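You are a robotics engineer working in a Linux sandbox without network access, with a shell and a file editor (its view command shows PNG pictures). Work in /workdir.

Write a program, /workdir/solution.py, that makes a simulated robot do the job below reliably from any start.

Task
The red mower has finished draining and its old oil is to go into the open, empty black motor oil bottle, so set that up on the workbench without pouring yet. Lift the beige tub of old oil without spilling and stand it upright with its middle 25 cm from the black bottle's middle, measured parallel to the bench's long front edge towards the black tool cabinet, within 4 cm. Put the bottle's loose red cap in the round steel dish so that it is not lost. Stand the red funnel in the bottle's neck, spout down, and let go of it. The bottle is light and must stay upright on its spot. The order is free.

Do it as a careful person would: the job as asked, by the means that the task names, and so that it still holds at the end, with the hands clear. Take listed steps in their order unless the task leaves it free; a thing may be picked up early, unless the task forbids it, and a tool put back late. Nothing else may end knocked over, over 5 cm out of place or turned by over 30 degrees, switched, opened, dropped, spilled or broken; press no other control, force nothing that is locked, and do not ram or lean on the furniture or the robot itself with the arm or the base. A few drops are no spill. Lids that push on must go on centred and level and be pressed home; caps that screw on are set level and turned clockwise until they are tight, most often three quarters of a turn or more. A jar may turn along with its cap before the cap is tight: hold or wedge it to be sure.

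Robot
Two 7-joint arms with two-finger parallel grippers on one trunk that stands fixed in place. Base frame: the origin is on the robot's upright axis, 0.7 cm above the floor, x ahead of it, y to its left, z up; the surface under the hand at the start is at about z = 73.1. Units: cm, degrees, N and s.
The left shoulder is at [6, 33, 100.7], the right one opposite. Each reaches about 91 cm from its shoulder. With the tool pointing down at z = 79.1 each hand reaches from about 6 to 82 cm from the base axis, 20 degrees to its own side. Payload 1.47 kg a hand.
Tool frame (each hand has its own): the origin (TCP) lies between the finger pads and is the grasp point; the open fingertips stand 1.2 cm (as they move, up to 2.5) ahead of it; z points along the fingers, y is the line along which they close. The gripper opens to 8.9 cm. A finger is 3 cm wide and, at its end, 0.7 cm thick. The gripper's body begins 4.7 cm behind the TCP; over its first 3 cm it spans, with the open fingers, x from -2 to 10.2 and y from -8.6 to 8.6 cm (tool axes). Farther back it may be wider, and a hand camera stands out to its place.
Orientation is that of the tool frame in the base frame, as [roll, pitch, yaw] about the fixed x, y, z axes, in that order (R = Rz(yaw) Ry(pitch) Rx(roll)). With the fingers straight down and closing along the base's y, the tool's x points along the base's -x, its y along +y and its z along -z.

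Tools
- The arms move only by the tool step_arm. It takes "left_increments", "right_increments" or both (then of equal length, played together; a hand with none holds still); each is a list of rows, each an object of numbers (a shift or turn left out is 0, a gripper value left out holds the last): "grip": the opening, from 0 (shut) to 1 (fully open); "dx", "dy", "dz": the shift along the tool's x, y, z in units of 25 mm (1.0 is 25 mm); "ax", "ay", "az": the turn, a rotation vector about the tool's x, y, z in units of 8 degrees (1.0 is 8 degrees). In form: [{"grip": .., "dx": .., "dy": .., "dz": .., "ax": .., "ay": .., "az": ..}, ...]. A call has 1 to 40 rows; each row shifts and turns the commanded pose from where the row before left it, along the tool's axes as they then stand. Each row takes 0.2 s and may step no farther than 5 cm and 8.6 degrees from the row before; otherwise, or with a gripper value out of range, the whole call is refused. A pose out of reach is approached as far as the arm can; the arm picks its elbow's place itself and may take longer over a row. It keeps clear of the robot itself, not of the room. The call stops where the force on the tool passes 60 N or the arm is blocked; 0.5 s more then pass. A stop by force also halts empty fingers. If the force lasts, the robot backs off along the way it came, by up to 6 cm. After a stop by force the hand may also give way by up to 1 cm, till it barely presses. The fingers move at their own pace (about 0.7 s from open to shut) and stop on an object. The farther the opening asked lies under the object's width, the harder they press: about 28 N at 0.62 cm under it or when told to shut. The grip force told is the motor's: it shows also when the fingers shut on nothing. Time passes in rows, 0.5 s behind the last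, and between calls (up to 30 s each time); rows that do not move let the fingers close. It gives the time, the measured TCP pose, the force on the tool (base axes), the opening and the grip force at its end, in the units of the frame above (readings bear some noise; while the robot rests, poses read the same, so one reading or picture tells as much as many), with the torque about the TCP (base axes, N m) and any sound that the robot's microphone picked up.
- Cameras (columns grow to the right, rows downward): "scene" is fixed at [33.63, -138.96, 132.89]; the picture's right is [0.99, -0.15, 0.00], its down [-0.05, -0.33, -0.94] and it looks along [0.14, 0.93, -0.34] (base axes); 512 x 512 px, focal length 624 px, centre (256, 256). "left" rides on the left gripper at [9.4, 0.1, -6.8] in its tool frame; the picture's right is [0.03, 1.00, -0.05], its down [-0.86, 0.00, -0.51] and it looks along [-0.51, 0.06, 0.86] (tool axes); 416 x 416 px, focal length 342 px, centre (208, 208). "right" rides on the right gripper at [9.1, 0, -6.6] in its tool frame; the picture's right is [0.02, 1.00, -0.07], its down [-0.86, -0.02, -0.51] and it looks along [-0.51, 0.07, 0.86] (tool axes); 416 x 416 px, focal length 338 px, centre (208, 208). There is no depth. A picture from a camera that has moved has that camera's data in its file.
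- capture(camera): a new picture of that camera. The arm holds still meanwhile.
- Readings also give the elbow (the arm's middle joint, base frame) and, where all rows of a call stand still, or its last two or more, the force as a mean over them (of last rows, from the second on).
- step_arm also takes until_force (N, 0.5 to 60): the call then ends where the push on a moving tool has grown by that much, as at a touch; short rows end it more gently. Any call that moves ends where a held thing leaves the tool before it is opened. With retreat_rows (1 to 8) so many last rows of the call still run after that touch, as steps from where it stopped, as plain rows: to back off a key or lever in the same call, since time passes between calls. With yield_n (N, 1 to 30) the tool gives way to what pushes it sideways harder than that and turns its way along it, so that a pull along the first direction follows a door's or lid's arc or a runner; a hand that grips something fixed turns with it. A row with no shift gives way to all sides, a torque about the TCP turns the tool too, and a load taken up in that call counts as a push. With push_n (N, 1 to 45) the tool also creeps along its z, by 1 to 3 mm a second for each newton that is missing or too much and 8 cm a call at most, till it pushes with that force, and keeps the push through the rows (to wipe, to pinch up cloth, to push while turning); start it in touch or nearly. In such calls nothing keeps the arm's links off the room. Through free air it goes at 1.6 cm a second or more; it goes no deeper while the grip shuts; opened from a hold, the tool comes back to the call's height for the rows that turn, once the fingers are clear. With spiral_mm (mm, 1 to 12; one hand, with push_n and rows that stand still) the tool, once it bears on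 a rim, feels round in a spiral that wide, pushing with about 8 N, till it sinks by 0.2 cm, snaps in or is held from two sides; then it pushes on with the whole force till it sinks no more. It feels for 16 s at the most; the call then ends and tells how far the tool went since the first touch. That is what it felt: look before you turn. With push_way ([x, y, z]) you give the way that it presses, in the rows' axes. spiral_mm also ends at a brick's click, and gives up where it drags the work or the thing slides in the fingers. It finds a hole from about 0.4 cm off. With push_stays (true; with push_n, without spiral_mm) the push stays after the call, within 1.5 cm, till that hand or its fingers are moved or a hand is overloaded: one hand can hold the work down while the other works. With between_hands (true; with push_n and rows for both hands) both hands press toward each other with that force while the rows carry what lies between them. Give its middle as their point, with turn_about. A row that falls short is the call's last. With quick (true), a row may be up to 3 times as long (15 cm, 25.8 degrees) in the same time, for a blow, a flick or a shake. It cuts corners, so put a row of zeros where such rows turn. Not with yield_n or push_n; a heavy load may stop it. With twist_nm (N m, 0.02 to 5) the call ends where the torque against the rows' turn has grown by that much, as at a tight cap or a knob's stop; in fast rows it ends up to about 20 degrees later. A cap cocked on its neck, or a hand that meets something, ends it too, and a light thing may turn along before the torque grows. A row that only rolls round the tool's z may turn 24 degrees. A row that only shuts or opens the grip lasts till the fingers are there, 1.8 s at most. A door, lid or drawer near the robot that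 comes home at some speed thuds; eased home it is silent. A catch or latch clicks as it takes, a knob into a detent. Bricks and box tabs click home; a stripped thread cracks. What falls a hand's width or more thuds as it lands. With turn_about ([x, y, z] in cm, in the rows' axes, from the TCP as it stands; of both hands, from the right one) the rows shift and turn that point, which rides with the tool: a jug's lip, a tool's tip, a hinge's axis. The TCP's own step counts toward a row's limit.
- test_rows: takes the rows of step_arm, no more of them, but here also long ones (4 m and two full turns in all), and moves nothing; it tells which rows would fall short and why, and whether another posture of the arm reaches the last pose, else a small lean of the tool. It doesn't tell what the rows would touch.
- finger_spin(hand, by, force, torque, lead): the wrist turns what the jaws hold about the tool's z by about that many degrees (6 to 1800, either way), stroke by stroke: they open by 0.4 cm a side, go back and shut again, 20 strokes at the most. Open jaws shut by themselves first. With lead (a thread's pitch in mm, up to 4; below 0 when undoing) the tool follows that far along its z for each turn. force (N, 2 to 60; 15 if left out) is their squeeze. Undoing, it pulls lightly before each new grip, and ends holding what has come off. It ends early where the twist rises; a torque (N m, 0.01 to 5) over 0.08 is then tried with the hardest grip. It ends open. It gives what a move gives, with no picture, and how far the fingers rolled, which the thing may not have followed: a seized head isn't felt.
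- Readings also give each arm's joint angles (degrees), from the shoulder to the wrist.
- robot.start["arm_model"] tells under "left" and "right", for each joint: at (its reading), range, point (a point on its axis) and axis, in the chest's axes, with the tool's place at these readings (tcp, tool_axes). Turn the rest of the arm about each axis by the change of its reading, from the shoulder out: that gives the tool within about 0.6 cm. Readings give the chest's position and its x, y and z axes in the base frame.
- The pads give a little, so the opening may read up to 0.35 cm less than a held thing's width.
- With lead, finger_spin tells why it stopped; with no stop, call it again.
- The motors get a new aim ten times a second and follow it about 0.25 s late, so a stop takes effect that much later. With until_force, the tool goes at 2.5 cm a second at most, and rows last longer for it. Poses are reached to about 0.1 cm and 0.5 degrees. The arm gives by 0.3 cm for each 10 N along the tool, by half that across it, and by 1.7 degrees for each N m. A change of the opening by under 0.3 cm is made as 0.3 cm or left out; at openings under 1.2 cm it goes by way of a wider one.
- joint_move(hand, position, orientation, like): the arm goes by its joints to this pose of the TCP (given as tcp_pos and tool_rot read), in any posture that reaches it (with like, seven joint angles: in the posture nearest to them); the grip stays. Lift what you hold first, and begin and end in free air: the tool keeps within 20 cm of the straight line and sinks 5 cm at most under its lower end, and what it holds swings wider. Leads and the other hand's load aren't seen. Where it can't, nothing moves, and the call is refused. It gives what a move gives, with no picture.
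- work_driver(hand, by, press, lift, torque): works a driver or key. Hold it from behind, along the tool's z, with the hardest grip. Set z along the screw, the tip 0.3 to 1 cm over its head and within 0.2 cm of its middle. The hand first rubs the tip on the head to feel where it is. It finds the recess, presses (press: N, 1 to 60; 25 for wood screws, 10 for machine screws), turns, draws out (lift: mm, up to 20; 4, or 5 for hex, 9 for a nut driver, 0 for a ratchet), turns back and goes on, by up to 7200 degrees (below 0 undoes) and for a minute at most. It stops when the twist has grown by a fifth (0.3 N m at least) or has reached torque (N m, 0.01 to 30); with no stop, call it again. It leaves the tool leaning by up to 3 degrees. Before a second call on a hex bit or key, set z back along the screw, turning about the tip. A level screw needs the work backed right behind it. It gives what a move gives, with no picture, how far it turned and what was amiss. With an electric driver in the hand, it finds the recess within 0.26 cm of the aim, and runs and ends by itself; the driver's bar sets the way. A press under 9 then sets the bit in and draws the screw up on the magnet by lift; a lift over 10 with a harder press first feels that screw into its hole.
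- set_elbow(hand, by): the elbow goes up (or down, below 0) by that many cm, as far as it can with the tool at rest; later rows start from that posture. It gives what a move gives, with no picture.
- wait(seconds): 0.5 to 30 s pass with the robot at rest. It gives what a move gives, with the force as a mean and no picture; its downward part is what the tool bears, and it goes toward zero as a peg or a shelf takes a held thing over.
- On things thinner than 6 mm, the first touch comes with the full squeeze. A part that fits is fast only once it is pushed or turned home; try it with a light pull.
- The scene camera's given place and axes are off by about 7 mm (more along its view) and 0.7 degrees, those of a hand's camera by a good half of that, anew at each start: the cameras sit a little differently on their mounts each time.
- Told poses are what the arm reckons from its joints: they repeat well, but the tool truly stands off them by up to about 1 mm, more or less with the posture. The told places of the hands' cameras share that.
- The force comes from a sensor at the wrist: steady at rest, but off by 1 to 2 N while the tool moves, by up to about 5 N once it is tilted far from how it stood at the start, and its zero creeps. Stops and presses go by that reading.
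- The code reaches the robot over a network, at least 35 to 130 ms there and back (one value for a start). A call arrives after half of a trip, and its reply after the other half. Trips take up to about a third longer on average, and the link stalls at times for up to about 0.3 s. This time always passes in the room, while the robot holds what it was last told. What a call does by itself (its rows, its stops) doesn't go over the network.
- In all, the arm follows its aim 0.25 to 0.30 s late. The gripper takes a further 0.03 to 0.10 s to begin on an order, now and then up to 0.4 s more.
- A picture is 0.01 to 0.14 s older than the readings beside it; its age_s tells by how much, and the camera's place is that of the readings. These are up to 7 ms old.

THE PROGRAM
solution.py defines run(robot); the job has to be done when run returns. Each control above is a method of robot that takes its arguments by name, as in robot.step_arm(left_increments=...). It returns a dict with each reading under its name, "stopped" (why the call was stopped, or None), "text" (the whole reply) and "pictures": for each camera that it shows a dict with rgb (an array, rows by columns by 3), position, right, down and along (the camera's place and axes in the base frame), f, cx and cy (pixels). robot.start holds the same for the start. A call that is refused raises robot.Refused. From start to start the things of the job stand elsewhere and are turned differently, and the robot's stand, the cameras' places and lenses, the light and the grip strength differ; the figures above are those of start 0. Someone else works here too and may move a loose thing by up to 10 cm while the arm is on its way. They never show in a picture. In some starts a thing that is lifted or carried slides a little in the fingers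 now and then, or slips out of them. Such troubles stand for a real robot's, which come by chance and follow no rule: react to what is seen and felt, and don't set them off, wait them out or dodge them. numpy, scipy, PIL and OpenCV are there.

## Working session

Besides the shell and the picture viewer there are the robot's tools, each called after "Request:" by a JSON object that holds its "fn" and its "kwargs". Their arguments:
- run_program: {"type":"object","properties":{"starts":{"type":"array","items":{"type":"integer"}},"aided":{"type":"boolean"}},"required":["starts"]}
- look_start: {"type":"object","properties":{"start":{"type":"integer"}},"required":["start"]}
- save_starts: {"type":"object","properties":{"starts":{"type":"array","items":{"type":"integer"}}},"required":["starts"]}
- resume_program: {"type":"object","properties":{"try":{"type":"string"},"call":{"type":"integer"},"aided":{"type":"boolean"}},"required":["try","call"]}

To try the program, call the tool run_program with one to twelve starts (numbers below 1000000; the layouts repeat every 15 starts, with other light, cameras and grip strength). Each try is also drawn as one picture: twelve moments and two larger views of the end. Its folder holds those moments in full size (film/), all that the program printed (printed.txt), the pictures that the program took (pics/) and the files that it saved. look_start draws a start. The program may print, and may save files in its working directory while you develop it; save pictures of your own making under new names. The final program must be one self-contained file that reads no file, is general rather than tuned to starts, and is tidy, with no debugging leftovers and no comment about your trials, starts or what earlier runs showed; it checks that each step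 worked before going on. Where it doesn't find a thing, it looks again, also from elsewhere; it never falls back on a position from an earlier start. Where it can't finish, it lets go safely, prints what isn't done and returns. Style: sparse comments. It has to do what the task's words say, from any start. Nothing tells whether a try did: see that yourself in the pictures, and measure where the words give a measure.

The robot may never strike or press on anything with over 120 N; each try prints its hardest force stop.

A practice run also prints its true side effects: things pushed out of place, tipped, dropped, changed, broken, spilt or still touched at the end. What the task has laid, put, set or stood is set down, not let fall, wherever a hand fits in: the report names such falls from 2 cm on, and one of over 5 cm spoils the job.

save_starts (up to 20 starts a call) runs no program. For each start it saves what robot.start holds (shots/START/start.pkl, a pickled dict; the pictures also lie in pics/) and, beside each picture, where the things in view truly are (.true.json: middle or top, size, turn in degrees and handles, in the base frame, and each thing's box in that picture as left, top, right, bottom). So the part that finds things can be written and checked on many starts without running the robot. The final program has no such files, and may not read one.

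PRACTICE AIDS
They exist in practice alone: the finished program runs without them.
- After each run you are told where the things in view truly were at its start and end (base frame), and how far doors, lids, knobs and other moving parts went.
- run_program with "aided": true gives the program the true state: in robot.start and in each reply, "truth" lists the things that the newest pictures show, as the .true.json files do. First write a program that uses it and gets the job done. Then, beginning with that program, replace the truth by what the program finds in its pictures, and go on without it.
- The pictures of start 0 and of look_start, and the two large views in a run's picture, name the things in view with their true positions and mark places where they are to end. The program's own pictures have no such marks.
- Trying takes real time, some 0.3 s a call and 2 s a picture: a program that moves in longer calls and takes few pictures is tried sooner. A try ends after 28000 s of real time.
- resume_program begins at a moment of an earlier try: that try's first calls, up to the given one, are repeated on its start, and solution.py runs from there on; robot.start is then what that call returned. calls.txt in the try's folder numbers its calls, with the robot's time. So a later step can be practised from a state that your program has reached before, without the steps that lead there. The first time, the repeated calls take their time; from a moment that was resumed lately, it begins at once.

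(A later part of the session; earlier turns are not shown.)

```bash
cd /workdir; ls; ls runs | tail -30; wc -l dev/*.py; cat dev/a_core.py dev/b_view.py
```

```text
dev
dev_bak1
dev_bak2
dev_bak3
my
pics
runs
shots
solution.py
solution_v1.py
start0
029_start153
029_start156
029_start167
029_start182
030_start146
030_start150
030_start151
030_start154
030_start155
030_start157
030_start158
030_start159
030_start161
030_start162
030_start163
030_start164
031_start200
031_start201
031_start202
031_start203
031_start204
031_start205
031_start206
031_start207
031_start208
031_start209
031_start210
031_start211
032_start204
032_start210
   185 dev/a_core.py
   225 dev/b_view.py
   405 dev/c_find.py
    86 dev/d_room.py
   261 dev/e_arm.py
     9 dev/ed.py
   562 dev/f_job.py
    12 dev/mont.py
    24 dev/off.py
     9 dev/sh.py
    23 dev/t1.py
     9 dev/t10.py
    20 dev/t11.py
     9 dev/t12.py
    27 dev/t13.py
     3 dev/t14.py
    36 dev/t15.py
    28 dev/t16.py
    12 dev/t17.py
     5 dev/t18.py
     6 dev/t2.py
    10 dev/t20.py
    48 dev/t21.py
    35 dev/t22.py
    19 dev/t23.py
     7 dev/t24.py
    11 dev/t25.py
    26 dev/t26.py
    23 dev/t27.py
    19 dev/t28.py
    13 dev/t29.py
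    18 dev/t3.py
    23 dev/t30.py
     8 dev/t31.py
    14 dev/t32.py
    23 dev/t33.py
    13 dev/t34.py
    14 dev/t4.py
    32 dev/t5.py
    22 dev/t6.py
    30 dev/t7.py
    16 dev/t8.py
     5 dev/t9.py
    78 dev/x_bot.py
    40 dev/x_chain.py
    31 dev/x_exp1.py
   150 dev/x_exp2.py
    13 dev/x_exp3.py
     7 dev/x_exp4.py
    20 dev/x_res.py
    75 dev/z_log.py
  2799 total
"""Sets the bench up for decanting old oil: cap into the dish, funnel into the bottle, tub beside the bottle.

The hand cameras find the bench and the things on it. Lengths are in cm and angles in degrees;
a pose is a (position, rotation matrix) pair in the base frame.
"""

from collections import namedtuple
from contextlib import suppress
from functools import cached_property
from itertools import combinations, islice, product

import cv2
import numpy as np
from scipy import ndimage, optimize
from scipy.spatial.distance import cdist
from scipy.spatial.transform import Rotation

UP = np.array([0.0, 0.0, 1.0])
HANDS = ("left", "right")
SIDE = {"left": 1.0, "right": -1.0}
WOOD = np.array([1.0, 0.73, 0.57])
AREA = np.array([[8.0, -72.0], [104.0, 68.0]])
FULL_OPENING = 8.9
WIDE_SEARCH = (2.0, 1.5, 1.0, 0.6, 0.3)
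LENS, LINE_OF_SIGHT = np.array([9.25, 0.0, -6.7]), np.array([-0.51, 0.0, 0.86])

# The tipped mower overhangs the bench beyond this distance from the front edge and above this height.
MOWER_DEPTH, MOWER_HEIGHT = 54.0, 27.0

# Chrome tools mirror the wood and escape the height map, so their corner of the bench is shunned.
TOOLS_OFFSET, TOOLS_DEPTH, TOOLS_HEIGHT = 51.0, 32.0, 11.0

# Tool position, yaw and lean for the first look round; each hand's last pose is also where it parks.
SURVEY = {
    "left": (((30, 4, 125), 0, -3), ((48, 4, 120), 0, 8), ((42, 28, 124), 25, 0), ((46, 24, 122), 95, -5),
             ((48, 16, 122), 180, -10), ((52, 24, 122), 305, 12), ((42, 46, 124), 275, 0)),
    "right": (((30, -14, 125), 0, -3), ((54, -12, 119), -3, 5), ((50, -22, 121), -65, 0), ((38, -34, 124), -105, 0),
              ((46, -26, 122), 180, -10), ((50, -40, 122), 98, 3), ((40, -46, 124), 38, 5)),
}


class Failed(Exception):
    """A step did not work."""


class Refused(Failed):
    """The robot would not make a move."""


# ---------------------------------------------------------------- geometry

def unit(v):
    v = np.asarray(v, float)
    return v / np.linalg.norm(v, axis=-1, keepdims=True)


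def level(v):
    return v * [1, 1, 0]


def apart(a, b):
    return np.linalg.norm(level(a - b), axis=-1)


def turn(axis, degrees):
    return Rotation.from_rotvec(unit(axis) * np.radians(degrees)).as_matrix()


def rotvec(matrix):
    return cv2.Rodrigues(np.ascontiguousarray(matrix))[0].ravel()


def matrix(vector):
    return cv2.Rodrigues(np.asarray(vector, float))[0]


def heading(degrees):
    return np.array([np.cos(np.radians(degrees)), np.sin(np.radians(degrees)), 0.0])


def downward(yaw=0.0, lean=0.0):
    """Tool axes with the fingers down, then leaning towards the heading yaw."""
    return turn(UP, yaw) @ turn([0, -1, 0], lean) @ np.diag([-1.0, 1.0, -1.0])


def frame(z, y):
    z = unit(z)
    y = unit(y - z * (z @ y))
    return np.column_stack([np.cross(y, z), y, z])


def across(axis):
    u = unit(np.cross(axis, UP if abs(axis[2]) < 0.9 else [1.0, 0, 0]))
    return u, np.cross(axis, u)


def swing(a, b):
    """Rotation vector of the shortest turn from direction a to direction b."""
    n = np.cross(a, b)
    return n / (np.linalg.norm(n) + 1e-12) * np.arctan2(np.linalg.norm(n), a @ b)


def angle(a, b):
    return np.degrees(np.arccos(np.clip(unit(a) @ unit(b), -1, 1)))


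def bearing(v):
    return np.degrees(np.arctan2(v[1], v[0]))


def route(poses, step=4.0, swivel=8.0, gentle=False):
    """The pose after each row along straight legs, the first pose included."""
    out = [poses[0]]
    for (p0, r0), (p1, r1) in zip(poses, poses[1:]):
        w = rotvec(r1 @ r0.T)
        count = max(np.linalg.norm(p1 - p0) / step, np.degrees(np.linalg.norm(w)) / swivel)
        if count < 1e-4:
            continue
        if gentle:
            shares = (1 - np.cos(np.linspace(0, np.pi, int(count * 1.6) + 4))) / 2
        else:
            shares = np.linspace(0, 1, int(np.ceil(count)) + 1)
        out += [(p0 + (p1 - p0) * s, matrix(w * s) @ r0) for s in shares[1:]]
    return out


def as_rows(poses):
    rows = []
    for (p0, r0), (p1, r1) in zip(poses, poses[1:]):
        values = np.r_[r0.T @ (p1 - p0) / 2.5, np.degrees(rotvec(r0.T @ r1)) / 8]
        rows.append(dict(zip(("dx", "dy", "dz", "ax", "ay", "az"), map(float, values))))
    return rows


class Chain:
    """Kinematics of one arm."""

    def __init__(self, start, hand):
        model = start["arm_model"][hand]
        origin, axes = np.array(start["chest position"]), np.array(start["chest axes"])
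        self.side = SIDE[hand]
        self.zero = np.array(model["at"])
        self.low, self.high = np.array(model["range"]).T + [[2], [-2]]
        self.points = origin + np.array(model["point"]) @ axes
        self.axes = unit(np.array(model["axis"]) @ axes)
        self.tcp = origin + np.array(model["tcp"]) @ axes
        self.tool = Rotation.from_matrix((np.array(model["tool_axes"]) @ axes).T).as_matrix()
        self.shoulder = self.points[0]

    def forward(self, q):
        rot, shift = np.eye(3), np.zeros(3)
        points, axes = np.empty((7, 3)), np.empty((7, 3))
        for i, change in enumerate(np.radians(q - self.zero)):
            points[i], axes[i] = rot @ self.points[i] + shift, rot @ self.axes[i]
            rot = rot @ matrix(self.axes[i] * change)
            shift = points[i] - rot @ self.points[i]
        return rot @ self.tcp + shift, rot @ self.tool, points, axes

    def slack(self, q):
        return np.minimum(q - self.low, self.high - q).min()

    def solve(self, pos, rot, q, elbow=1.0):
        """Joint angles near q that reach the pose, or None; elbow is how readily the elbow swings out."""
        weights = np.array([1, 1, elbow, 1, 1, 1, 1])
        for _ in range(40):
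            p, r, points, axes = self.forward(q)
            error = np.r_[(pos - p) / 30, rotvec(rot @ r.T)]
            if np.abs(error).max() < 2e-3:
                return q
            jac = np.vstack([np.cross(axes, p - points).T / 30, axes.T]) * weights
            step = weights * (jac.T @ np.linalg.solve(jac @ jac.T + 1e-3 * np.eye(6), error))
            step *= min(1.0, 0.5 / (np.abs(step).max() + 1e-9))
            q = np.clip(q + np.degrees(step), self.low, self.high)
        return None

    def posture(self, pos, rot):
        """Elbow-up joint angles for a pose, or None."""
        base = bearing(pos - 25 * rot[:, 2] - self.shoulder)
        yaw = bearing(-matrix(swing(rot[:, 2], -UP)) @ rot[:, 0])
        roll = self.side * ((yaw - base) % 360 - 180)
        for last in (roll, -roll)[:1 + (abs(roll) > 110)]:
            q = self.solve(pos, rot, np.array([-self.side * base, -10, 0, 110, 0, 70, last]), 0.25)
            if q is not None and q[3] > 28 and abs(q[2]) < 45 and self.slack(q) > 3:
                return q
        return None


# ---------------------------------------------------------------- pictures

def fingertip(opening):
    """How far the fingertips stand ahead of the TCP."""
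    return 2.5 - 1.3 * (opening / 8.9) ** 2.5


def corners(xs, ys, zs):
    return np.array([[x, y, z] for x in xs for y in ys for z in zs], float)


def sample(image, uv, outside=0):
    flat = uv.reshape(-1, 2).astype(np.float32)
    grid = np.pad(flat, ((0, -len(flat) % 1024), (0, 0))).reshape(-1, 1024, 2)
    out = cv2.remap(image, grid, None, cv2.INTER_LINEAR, borderValue=(outside,) * 4)
    return out.reshape((-1,) + image.shape[2:])[:len(flat)].reshape(uv.shape[:-1] + image.shape[2:])


def ramp(value, none, full):
    return np.clip((value - none) / (full - none), 0, 1)


class Camera:
    """Corrections to a hand camera's told place and to its colours."""

    def __init__(self, hand):
        self.hand, self.mount, self.gain = hand, np.zeros(6), np.ones(3, np.float32)


class View:
    def __init__(self, picture, camera, pose, opening):
        self.camera, self.hand = camera, camera.hand
        self.rgb = np.asarray(picture["rgb"]).astype(np.float32)
        self.told_place = np.array(picture["position"], float)
        self.told_axes = np.column_stack([picture[k] for k in ("right", "down", "along")])
        self.f, self.centre = picture["f"], np.array([picture["cx"], picture["cy"]]) - 0.5
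        self.clear = np.zeros(self.rgb.shape[:2], np.float32)
        self.clear[2:-2, 2:-2] = 1
        half, tip = opening / 2, fingertip(opening)
        for side in (-1, 1):
            finger = np.vstack([corners((-1.9, 1.9), (half - 0.3, half + 2.0), (tip + 0.3,)),
                                corners((-1.9, 2.2), (half - 0.3, half + 4.0), (-3.0,))]) * [1, side, 1]
            self.fill(self.clear, pose[0] + finger @ pose[1].T, 0)

    def placed(self, mount=None):
        mount = self.camera.mount if mount is None else mount
        return self.told_place + self.told_axes @ mount[:3], self.told_axes @ matrix(mount[3:])

    def project(self, points):
        place, axes = self.placed()
        local = (points - place) @ axes
        depth = local[..., 2:]
        return np.where(depth > 1, self.f * local[..., :2] / np.maximum(depth, 1) + self.centre, -1e4)

    def onto(self, uv, z, mount=None):
        """Where the rays through these pixels meet the level plane at z."""
        place, axes = self.placed(mount)
        rays = np.concatenate([(uv - self.centre) / self.f, np.ones_like(uv[..., :1])], -1) @ axes.T
        return place + rays * (z - place[2]) / rays[..., 2:]

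    def sees(self, points):
        return sample(self.clear, self.project(points)) > 0.99

    def fill(self, image, points, value):
        uv = self.project(points)
        uv = uv[(np.abs(uv) < 9e3).all(-1)]
        if len(uv) > 2:
            cv2.fillConvexPoly(image, cv2.convexHull(np.round(uv).astype(np.int32)), value)

    @cached_property
    def grey(self):
        return blur(self.rgb.mean(-1), 0.8)

    @cached_property
    def colour(self):
        return blur(self.rgb, 0.8) * self.camera.gain

    @cached_property
    def tint(self):
        """Shortfall of green and of blue against red."""
        r, g, b = np.moveaxis(self.colour, -1, 0)
        return (r - g) / (r + 12), (r - b) / (r + 12)

    @cached_property
    def red(self):
        green, blue = self.tint
        return ramp(green - 0.7 * np.maximum(blue - green, 0), 0.2, 0.48)

    @cached_property
    def wood(self):
        green, blue = (blur(t, 1.0) for t in self.tint)
        warm = ramp(blue, 0.16, 0.26) * ramp(green, 0.1, 0.16)
        return warm * ramp(green, 0.42, 0.35) * ramp(blue - green, 0.34, 0.27)

    @cached_property
    def shade(self):
        """Brightness against that of the wood."""
        return self.grey / np.median(np.r_[self.grey[self.wood > 0.5], 70])

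    @cached_property
    def neutral(self):
        green, blue = self.tint
        return ramp(np.abs(blue), 0.28, 0.16) * ramp(np.abs(green), 0.2, 0.13)

    @cached_property
    def beige(self):
        green, blue = self.tint
        return 0.6 * np.log(self.grey + 10) - 3 * np.abs(green - 0.1) - np.abs(blue - 0.27)

    @cached_property
    def gloom(self):
        return -np.log(self.grey + 6)

    @cached_property
    def pale(self):
        green, blue = self.tint
        return ramp(self.beige - np.median(self.beige), 0.1, 0.35) * ramp(blue, 0.08, 0.16) * ramp(green, 0.22, 0.17)

    @cached_property
    def dark(self):
        return ramp(self.grey, 85, 55) * (1 - self.wood * ramp(self.grey, 20, 35))

    @cached_property
    def dim(self):
        return ramp(self.shade, 1.0, 0.75)

    @cached_property
    def black(self):
        return ramp(self.grey, 85, 55) * self.neutral

    @cached_property
    def bare(self):
        plain = (self.wood > 0.5) & (self.shade > 0.55) & (self.shade < 1.6)
        return cv2.erode(plain.astype(np.float32), None, iterations=2)

    @cached_property
    def foreign(self):
        """Neither wood nor a stain or worn patch on it."""
        green, blue = (blur(t, 1.5) for t in self.tint)
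        stain = (self.shade < 0.6) & (green > 0.14) & (green < 0.55) & (blue > 0.2)
        worn = (self.shade < 1.6) & (green > 0.09) & (blue > 0.15) & (blue < 0.3)
        return (((self.wood < 0.3) & ~stain & ~worn) | (self.shade > 1.9)).astype(np.float32)


def level_grid(z, cell, low=AREA[0], high=AREA[1]):
    x, y = np.meshgrid(np.arange(low[0], high[0], cell), np.arange(low[1], high[1], cell), indexing="ij")
    return np.stack([x, y, np.full_like(x, z, dtype=float)], -1)


def blur(image, sigma):
    return cv2.GaussianBlur(image.astype(np.float32), (0, 0), sigma)


def grain(view, grid, fine):
    """The picture's contrast-normalised texture laid onto a grid, and where it is valid."""
    uv = view.project(grid)
    flat = sample(np.log(view.grey + 8), uv)
    detail = blur(flat, fine) - blur(flat, 3)
    valid = cv2.erode((sample(view.clear, uv) > 0.99).astype(np.uint8), np.ones((9, 9), np.uint8))
    detail *= valid
    return detail / np.sqrt(blur(detail ** 2, 4) + 1e-4), valid


def rough_height(views):
    heights, scores = np.arange(64.0, 86.0, 0.75), []
    for z in heights:
        layers = np.array([grain(v, level_grid(z, 0.7), 1.0)[0] for v in views])
        scores.append((layers.sum(0) ** 2 - (layers ** 2).sum(0)).sum())
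    return heights[np.argmax(scores)]


def match_grain(views, z, reach):
    """Pixels of pairs of views that show the same spot of the bench top."""
    cell, half = 0.2, 14
    grid = level_grid(z, cell)
    layers = [grain(v, grid, 0.8) for v in views]
    span = half + reach
    matches = []
    for i, j in combinations(range(len(views)), 2):
        (a, seen_a), (b, seen_b) = layers[i], layers[j]
        both = cv2.erode(seen_a & seen_b, np.ones((2 * span + 1,) * 2, np.uint8), borderValue=0)
        spots = np.argwhere(both[::22, ::22]) * 22
        pairs = []
        for r, c in spots[::1 + len(spots) // 60]:
            score = cv2.matchTemplate(b[r - span:r + span + 1, c - span:c + span + 1],
                                      a[r - half:r + half + 1, c - half:c + half + 1], cv2.TM_CCOEFF_NORMED)
            m, n = np.unravel_index(score.argmax(), score.shape)
            if score[m, n] > 0.6 and 0 < m < 2 * reach and 0 < n < 2 * reach:
                shift = np.array([m + peak_offset(*score[m - 1:m + 2, n]), n + peak_offset(*score[m, n - 1:n + 2])])
                pairs.append((grid[r, c], grid[r, c] + np.r_[(shift - reach) * cell, 0]))
        if len(pairs) > 3:
            pairs = np.array(pairs)
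            matches.append((views[i], views[i].project(pairs[:, 0]), views[j], views[j].project(pairs[:, 1])))
    return matches


def peak_offset(before, at, after):
    return np.clip(0.5 * (after - before) / np.maximum(2 * at - before - after, 1e-6), -0.5, 0.5)


def calibrate(views, cameras):
    """Adjusts the cameras' mounts till all views agree on the wood grain; gives the bench's height."""
    x = np.r_[np.zeros(12), rough_height(views)]
    spread = np.tile([0.3, 0.3, 0.6, 0.006, 0.006, 0.006], 2)

    def errors(x):
        mount = dict(zip(HANDS, (x[:6], x[6:12])))
        gaps = np.concatenate([(a.onto(p, x[12], mount[a.hand]) - b.onto(q, x[12], mount[b.hand]))[:, :2].ravel()
                               for a, p, b, q in matches])
        return np.r_[gaps / np.sqrt(1 + (gaps / slack) ** 2) / 0.2, x[:12] / spread]

    for reach, slack in ((13, 0.8), (4, 0.2)):
        matches = match_grain(views, x[12], reach)
        if len(matches) < 5:
            raise Failed("the bench top was not found")
        x = optimize.least_squares(errors, x, x_scale=np.r_[spread, 0.3], max_nfev=20, ftol=1e-4).x
        cameras["left"].mount, cameras["right"].mount = x[:6], x[6:12]
    for hand in HANDS:
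        wood = np.vstack([sample(view.rgb, uv) for a, p, b, q in matches for view, uv in ((a, p), (b, q))
                          if view.hand == hand])
        gain = WOOD / np.median(wood / (wood.sum(1, keepdims=True) + 1), 0)
        cameras[hand].gain = (gain / gain.mean()).astype(np.float32)
    return x[12]
```

```bash
cd /workdir; cat dev/c_find.py
```

```text
# ---------------------------------------------------------------- round things

class Solid:
    """A body of revolution, described by (radius, height) rings about its axis.

    pieces are the convex parts whose outline shows in the feature image, cover is a generous hull,
    and balls are rings of spheres (radius, height, size, count) that stand for it in clearance checks.
    """

    pieces, cover, balls, feature, contrast = (), (), (), "red", 0.3

    def __init__(self, origin, axis=UP, scale=1.0):
        self.origin, self.axis, self.scale = np.array(origin, float), unit(axis), scale
        self.support = 0.0

    def at(self, origin, axis=None):
        return type(self)(origin, self.axis if axis is None else axis, self.scale)

    def carried(self, pose):
        return self.at(pose[0] + pose[1] @ self.origin, pose[1] @ self.axis)

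    def turned(self, rot, pivot):
        return self.at(pivot + rot @ (self.origin - pivot), rot @ self.axis)

    def relative(self, pose):
        return self.at(pose[1].T @ (self.origin - pose[0]), pose[1].T @ self.axis)

    def along(self, height):
        return self.origin + self.axis * height * self.scale

    @property
    def middle(self):
        return self.origin

    @property
    def bottom(self):
        return min(self.rings(piece)[:, 2].min() for piece in self.pieces)

    def rings(self, piece, count=36):
        u, v = across(self.axis)
        t = np.linspace(0, 2 * np.pi, count, endpoint=False)[:, None]
        return np.vstack([self.along(h) + r * self.scale * (u * np.cos(t) + v * np.sin(t)) for r, h in piece])

    def spheres(self):
        return np.vstack([np.c_[self.rings(((r, h),), count), np.full(count, size * self.scale)]
                          for r, h, size, count in self.balls])

    def outline(self, view):
        """Points on the silhouette with their outward normals in the picture."""
        hulls = []
        for piece in self.pieces:
            points = self.rings(piece)
            uv = view.project(points).astype(np.float32)
            if np.abs(uv).max() > 5e3:
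                return np.zeros((0, 3)), np.zeros((0, 2))
            order = cv2.convexHull(uv, returnPoints=False).ravel()
            hulls.append((points[order], uv[order]))
        found = []
        for points, uv in hulls:
            edges = np.roll(uv, -1, 0) - uv
            ends = np.r_[0, np.cumsum(np.linalg.norm(edges, axis=1))]
            places = np.interp(np.linspace(0, ends[-1], 48, endpoint=False), ends, np.arange(len(ends)))
            i, share = places.astype(int), (places % 1)[:, None]
            spots = points[i] + share * (np.roll(points, -1, 0) - points)[i]
            keep = [all(other is uv or cv2.pointPolygonTest(other, tuple(p), True) < -2 for _, other in hulls)
                    for p in view.project(spots)]
            found.append((spots[keep], unit(edges[i, ::-1] * [1, -1] + 1e-9)[keep]))
        return tuple(np.vstack(part) for part in zip(*found))

    def edges(self, view, reach):
        """For visible outline points: how far out, in cm, the picture's edge lies (nan for none)."""
        points, normals = self.outline(view)
        seen = view.sees(points) if len(points) else []
        points, normals = points[seen], normals[seen]
        if len(points) < 8:
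            return None
        px = view.f / np.linalg.norm(points - view.placed()[0], axis=1)
        span = int(max(4, reach * px.mean()))
        steps = np.arange(-span - 3, span + 4)
        uv = view.project(points)[:, None] + normals[:, None] * steps[:, None]
        line = sample(getattr(view, self.feature), uv)
        line[sample(view.clear, uv) < 0.99] = np.nan
        drop = np.nan_to_num((line[:, :-4] + line[:, 1:-3] - line[:, 3:-1] - line[:, 4:]) / 2)
        best = 1 + np.argmax(drop[:, 1:-1] * (1 - 0.5 * (steps[3:-3] / span) ** 2), axis=1)
        before, peak, after = (drop[np.arange(len(best)), best + k] for k in (-1, 0, 1))
        gap = steps[best + 2] + peak_offset(before, peak, after) - 0.4
        return points, normals / px[:, None], np.where(peak > self.contrast, gap / px, np.nan)

    def fitted(self, views, freedom, reaches=(1.5, 1.0, 0.6, 0.3)):
        """Fits the outline to the views; freedom is the expected error in x, y, z, tilt and scale."""
        spread = np.array(freedom[:4] + freedom[3:]) + 1e-6
        u, v = across(self.axis)

        def model(x):
            x = x * spread
            return type(self)(self.origin + x[:3], self.axis + x[3] * u + x[4] * v, self.scale + x[5])

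        x, new = np.zeros(6), model(np.zeros(6))
        for reach in reaches:
            jac, gaps = [], []
            for view in views:
                found = new.edges(view, reach)
                if found is not None:
                    points, normals, gap = found
                    arm = points - new.origin
                    motions = [*np.eye(3), np.cross(v, arm), np.cross(-u, arm), arm]
                    jac.append(np.column_stack([((view.project(points + 1e-3 * m) - view.project(points))
                                                 * normals).sum(1) * 1e3 for m in motions]))
                    gaps.append(gap)
            if not gaps:
                return new
            jac, gaps = np.vstack(jac) * spread, np.concatenate(gaps)
            good = np.isfinite(gaps)
            jac, gaps, step = jac[good], gaps[good], np.zeros(6)
            for soft in (1.0, 0.5, 0.25, 0.25):
                weight = 30 / (1 + ((gaps - jac @ step) / (soft * reach)) ** 2) ** 2
                step = np.linalg.solve((jac.T * weight) @ jac + np.eye(6), (jac.T * weight) @ gaps - x)
            x = x + step
            new = model(x)
        new.support = np.sum(np.abs(gaps - jac @ step) < 0.22) / max(len(good), 24 if len(views) > 1 else 14)
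        return new


class Funnel(Solid):
    """The origin is the middle of the mouth; the axis runs to the spout."""

    radius, length, slope = 5.6, 12.15, 36.0
    pieces = (((5.6, 0), (5.6, 0.65), (0.8, 7.0)), ((0.8, 7.0), (0.57, 12.15)))
    cover = ((8.3, -0.5), (7.0, 2.0), (1.3, 12.8))
    balls = ((4.7, 0.7, 1.1, 14), (2.2, 3.0, 1.5, 6), (0, 5.2, 1.8, 1), (0, 7.6, 1, 1), (0, 9.5, 1, 1), (0, 11.3, 1, 1))

    @property
    def middle(self):
        return self.along(3.0)

    @property
    def tip(self):
        return self.along(self.length)

    def lying(self, middle, yaw):
        dip = np.arctan2(5.6 - 0.8, 12.15 - 0.65)
        axis = heading(yaw) * np.cos(dip) - UP * np.sin(dip)
        return self.at(middle + (UP * (5.6 * np.cos(dip) + 0.65 * np.sin(dip)) - 2.5 * heading(yaw)) * self.scale, axis)

    def tab(self, views):
        """The direction in which the tab stands out from the rim, or None if it is hidden."""
        ring = self.rings(((6.6, 0.1),), 72)
        red, count = np.zeros(72), np.zeros(72)
        for view in views:
            free = view.clear.copy()
            for piece in self.pieces:
                view.fill(free, self.rings([(r + 0.3, h) for r, h in piece]), 0)
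            uv = view.project(ring)
            seen = sample(free, uv) > 0.99
            red += seen * sample(view.red, uv)
            count += seen
        share = ndimage.uniform_filter1d(red / np.maximum(count, 1), 3, mode="wrap")
        return unit(ring[share.argmax()] - self.along(0.1)) if share.max() > 0.5 else None


class Cone(Funnel):
    """What shows of the funnel once its spout is in the bottle."""

    pieces = Funnel.pieces[:1]


class Cap(Solid):
    """The origin is its middle."""

    radius, height = 1.92, 2.1
    pieces = (((1.92, -1.05), (1.92, 1.05)),)
    cover = ((2.7, -1.5), (2.7, 1.6))
    balls = ((0.95, 0, 1.05, 6),)


class Tub(Solid):
    """The origin is the middle of the rim."""

    radius, wall, height = 7.5, 6.7, 8.7
    pieces, feature, contrast = (((7.5, -1.0), (7.5, 0)),), "beige", 0.12
    cover = ((8.3, 0.5), (7.4, -8.7))
    balls = ((5.9, -1.4, 1.7, 18), (5.0, -4.2, 2.0, 12), (4.7, -6.7, 2.0, 12))

    @property
    def bottom(self):
        return self.along(-self.height)[2]


class Dish(Solid):
    """The origin is the middle of the rim."""

    radius, height, floor = 7.2, 4.1, 1.4
    cover = ((8.4, 0.5), (7.8, -4.1))
    balls = ((6.7, -0.8, 0.9, 30), (6.0, -2.8, 1.1, 20))


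class Neck(Solid):
    """The bottle's open mouth."""

    radius, height = 1.52, 20.55
    pieces, feature, contrast = (((1.52, 0),),), "gloom", 0.2


def bottle_spheres(neck, broad):
    body = [np.r_[neck.along(-h) + broad * side * neck.scale, 3.2 * neck.scale]
            for h in np.arange(6.0, 19, 2.4) for side in (-3.1, 0, 3.1)]
    return np.array(body + [np.r_[neck.along(-0.5), 2.0], np.r_[neck.along(-3.5), 3.0]])


# ---------------------------------------------------------------- finding things

def agreement(views, feature, grid, quorum=2.0):
    """Mean of a feature over the views that see each point, lessened where too few do."""
    total, count = np.zeros((2,) + grid.shape[:-1], np.float32)
    for view in views:
        uv = view.project(grid)
        seen = sample(view.clear, uv)
        total += seen * sample(getattr(view, feature), uv)
        count += seen
    return total / np.maximum(count, min(quorum, 0.5 + len(views) / 4))


def band_mean(image, inner, outer, cell):
    n = int(outer / cell) + 1
    r = np.hypot(*np.mgrid[-n:n + 1, -n:n + 1]) * cell
    kernel = ((r >= inner) & (r <= outer)).astype(np.float32)
    return cv2.filter2D(image, -1, kernel / kernel.sum())


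def ring_scores(views, grid, radii, cell):
    """How well the views agree on a circular edge in the grid's plane about each point, for each radius."""
    field, count = np.zeros(grid.shape[:2], complex), np.zeros(grid.shape[:2])
    for view in views:
        uv = view.project(grid)
        seen = cv2.erode(sample(view.clear, uv), np.ones((5, 5), np.uint8)) > 0.99
        gx, gy = np.gradient(blur(sample(view.gloom, uv), 0.6))
        field += seen * (gx + 1j * gy) ** 2 / (gx ** 2 + gy ** 2 + 0.08 ** 2)
        count += seen
    field /= np.maximum(count, min(3, len(views)))
    n = int(max(radii) / cell) + 4
    x, y = np.mgrid[-n:n + 1, -n:n + 1] * cell
    scores = []
    for radius in radii:
        weight = np.exp(-0.5 * ((np.hypot(x, y) - radius) / cell) ** 2)
        kernel = weight / weight.sum() * np.exp(2j * np.arctan2(y, x))
        scores.append(cv2.filter2D(field.real, -1, kernel.real) + cv2.filter2D(field.imag, -1, kernel.imag))
    return np.array(scores)


def peaks(score, grid, least, most):
    spots = np.argwhere((score == ndimage.maximum_filter(score, 9)) & (score > least))
    return [grid[tuple(s)] for s in sorted(spots, key=lambda s: -score[tuple(s)])[:most]]


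class Bench:
    """The bench top's height, front edge and left end."""

    def __init__(self, views, z):
        self.z = z
        grid = level_grid(z, 0.4)
        x, y = grid[..., 0], grid[..., 1]
        layers = [(v.placed()[0], sample(v.wood * ramp(v.shade, 0.45, 0.7), v.project(grid)),
                   cv2.erode(v.sees(grid).astype(np.uint8), None, iterations=3)) for v in views]

        def rise(way):
            """Where the wood begins along this way, in the views that look outwards over the edge."""
            total, count = np.zeros((2,) + x.shape)
            for place, wood, seen in layers:
                seen = seen * ((place - grid) @ way > 2)
                gx, gy = np.gradient(blur(wood, 0.8))
                total += seen * (gx * way[0] + gy * way[1])
                count += seen
            return total / np.maximum(count, 1)

        def line(step, part, yaw):
            bins = np.round((grid[part] @ heading(yaw) + 200) / 0.4).astype(int)
            mean = np.bincount(bins, step[part]) / np.maximum(np.bincount(bins), 0.9 * np.bincount(bins).max())
            return mean.max(), yaw, mean.argmax() * 0.4 - 200

        step, part = rise(heading(0)), (x < 50) & (np.abs(y + 5) < 40)
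        quality, yaw, self.front = max(line(step, part, yaw) for yaw in np.arange(-25, 25, 0.25))
        if quality < 0.08:
            raise Failed("the bench's front edge was not found")
        self.inward, self.rightward = heading(yaw), heading(yaw - 90)
        quality, _, end = line(rise(self.rightward), np.abs(self.depth(grid) - 17) < 15, yaw - 90)
        self.end = end if quality > 0.1 else -AREA[1, 1]

    def depth(self, points):
        return points @ self.inward - self.front

    def holds(self, points, margin=0.0):
        return (np.abs(self.depth(points) - 33) < 33 - margin) & (points @ self.rightward > self.end + margin)

    def grid(self, height, cell, near=None, span=26.0):
        if near is None:
            return level_grid(self.z + height, cell)
        return level_grid(self.z + height, cell, near[:2] - span, near[:2] + span)


def best_supported(things, least):
    return max((t for t in things if t.support >= least), key=lambda t: t.support, default=None)


def find_funnel(views, bench, known=None, near=None):
    """Tries it mouth down, then on its side, then leaning on something in any way."""
    grid = bench.grid(4.0, 0.5, near)
    score = blur(agreement(views, "red", grid), 5) * bench.holds(grid)
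    model = known or Funnel(np.zeros(3), UP, 1.02)
    sizing = 0.0 if known else 0.04

    def guesses(spot):
        foot = spot - 4.0 * UP
        yield model.at(foot, UP), 0.04, 0.0
        for yaw in range(0, 360, 30):
            yield model.lying(foot, yaw), 0.05, 0.1
        for rise, yaw in product((0.3, -1.5, 1.5, -0.3) if known else (), range(0, 360, 45)):
            axis = unit(heading(yaw) + rise * UP)
            yield model.at(spot + (1.5 - 3 * axis[2]) * UP - 3 * axis, axis), 3.0, 0.6

    found = []
    for spot in peaks(score, grid, 0.35, 4):
        seeing = [v for v in views if v.sees(spot)]
        for guess, height, tilt in guesses(spot) if len(seeing) > 1 else ():
            if best_supported(found, 0.87):
                break
            fit = (guess.fitted(seeing, (2, 2, height / 2, tilt ** 2, 0), (2.5, 1.5))
                   .fitted(seeing, (1, 1, height, tilt, sizing), (2.5, 1.5, 0.8, 0.4)))
            if 0.88 < fit.scale < 1.16 and -1 < fit.bottom - bench.z < 6:
                found.append(fit)
    return best_supported(found, 0.68)


def find_cap(views, bench, known=None, near=None):
    grid = bench.grid(1.4, 0.4, near)
    red = agreement(views, "red", grid)
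    score = (band_mean(red, 0, 1.7, 0.4) - 1.5 * band_mean(red, 3.5, 5, 0.4)) * bench.holds(grid, -1)
    model = known or Cap(np.zeros(3), UP, 1.02)
    sizing = 0.0 if known else 0.04
    found = []
    for spot in peaks(score, grid, 0.25, 4):
        seeing = [v for v in views if v.sees(spot)]
        flat = model.at(spot + UP * (Cap.height / 2 * model.scale - 1.4), UP)
        found.append(flat.fitted(seeing, (2, 2, 0.02, 0, sizing), (1.2, 0.6, 0.3)))
        if found[-1].support < 0.97:
            found += [model.at(spot + UP * (Cap.radius * model.scale - 1.4), heading(yaw))
                      .fitted(seeing, (2, 2, 0.02, 0.1, 0), (1.2, 0.6, 0.3)) for yaw in range(0, 180, 30)]
    return best_supported([c for c in found if 0.85 < c.scale < 1.2], 0.7)


def find_tub(views, bench, known=None, near=None):
    scale = known.scale if known else 1.02
    grid = bench.grid(Tub.height * scale, 0.3, near)
    rim = agreement(views, "pale", grid)
    oil = band_mean(agreement(views, "dark", grid - 2.5 * UP), 0, 3, 0.3)
    score = (band_mean(rim, 6.2 * scale, 7.4 * scale, 0.3) - band_mean(rim, 8.6 * scale, 10 * scale, 0.3))
    freedom = (1, 1, 0.02, 0, 0) if known else (1, 1, 0.4, 0, 0.05)
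    found = [Tub(spot, UP, scale).fitted([v for v in views if v.sees(spot)], freedom)
             for spot in peaks(score * ramp(oil, 0.1, 0.4) * bench.holds(grid, 3), grid, 0.15, 3)]
    return best_supported([t for t in found if 0.85 < t.scale < 1.2], 0.55)


def find_dish(views, bench, known=None, near=None):
    steel, wood = (band_mean(agreement(views, feature, bench.grid(2.5, 0.3, near)), 0, 5.5, 0.3)
                   for feature in ("neutral", "bare"))
    found = []
    for scale in [known.scale] if known else (0.95, 1.01, 1.07):
        grid = bench.grid(Dish.height * scale, 0.3, near)
        rings = ring_scores(views, grid, Dish.radius * scale + np.array([-0.5, -0.1]), 0.3).max(0)
        score = rings * ramp(steel, 0.1, 0.4) * ramp(wood, 0.4, 0.15) * bench.holds(grid, 3)
        if known:
            score *= apart(grid, known.origin) < 15
        found.append(Dish(grid[np.unravel_index(score.argmax(), score.shape)], UP, scale))
        found[-1].support = score.max()
    return best_supported(found, 0.22)


def find_neck(views, bench, known=None, near=None):
    grid = bench.grid(0, 0.5, near)
    body = np.min([band_mean(agreement(views, feature, grid + UP * h), 0, r, 0.5)
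                   for feature, h, r in (("dim", 3, 2.5), ("black", 15, 2.5), ("black", 18.5, 1.5))], axis=0)
    heights = [known.origin[2] - bench.z] if known else np.arange(18.8, 23.6, 0.3)
    freedom = (0.5, 0.5, 0.03, 0, 0) if known else (0.5, 0.5, 0.5, 0, 0.01)
    found = []
    for spot in peaks(blur(body, 2) * bench.holds(grid, 2), grid, 0.2, 4):
        seeing = [v for v in views if v.sees(spot + UP * Neck.height)]
        best = (0.0, None)
        for height in heights if seeing else ():
            patch = bench.grid(height, 0.15, spot, 7)
            dark = ramp(band_mean(agreement(seeing, "grey", patch, 0.5), 0, 1.1, 0.15), 45, 10)
            score = ring_scores(seeing, patch, [Neck.radius * height / Neck.height], 0.15)[0] * dark
            if score.max() > best[0]:
                best = score.max(), Neck(patch[np.unravel_index(score.argmax(), score.shape)], UP, height / Neck.height)
        if best[0] > 0.1:
            found.append(best[1].fitted(seeing, freedom, (0.5, 0.3, 0.2)))
    return best_supported(found, 0.6)


def find_seated_funnel(views, bench, known, neck):
    grid = bench.grid(neck.origin[2] - bench.z + 5, 0.5, neck.origin, 16)
    spots = [neck.origin + 5 * UP] + peaks(blur(agreement(views, "red", grid), 5), grid, 0.35, 2)
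    found = [Cone(spot + 2.6 * UP, -UP, known.scale).fitted(views, (1.5, 1.5, 0.6, 0.15, 0), WIDE_SEARCH)
             for spot in spots]
    return best_supported([f for f in found if 2 < neck.origin[2] - f.tip[2] < 8 and angle(f.axis, -UP) < 25], 0.5)
```

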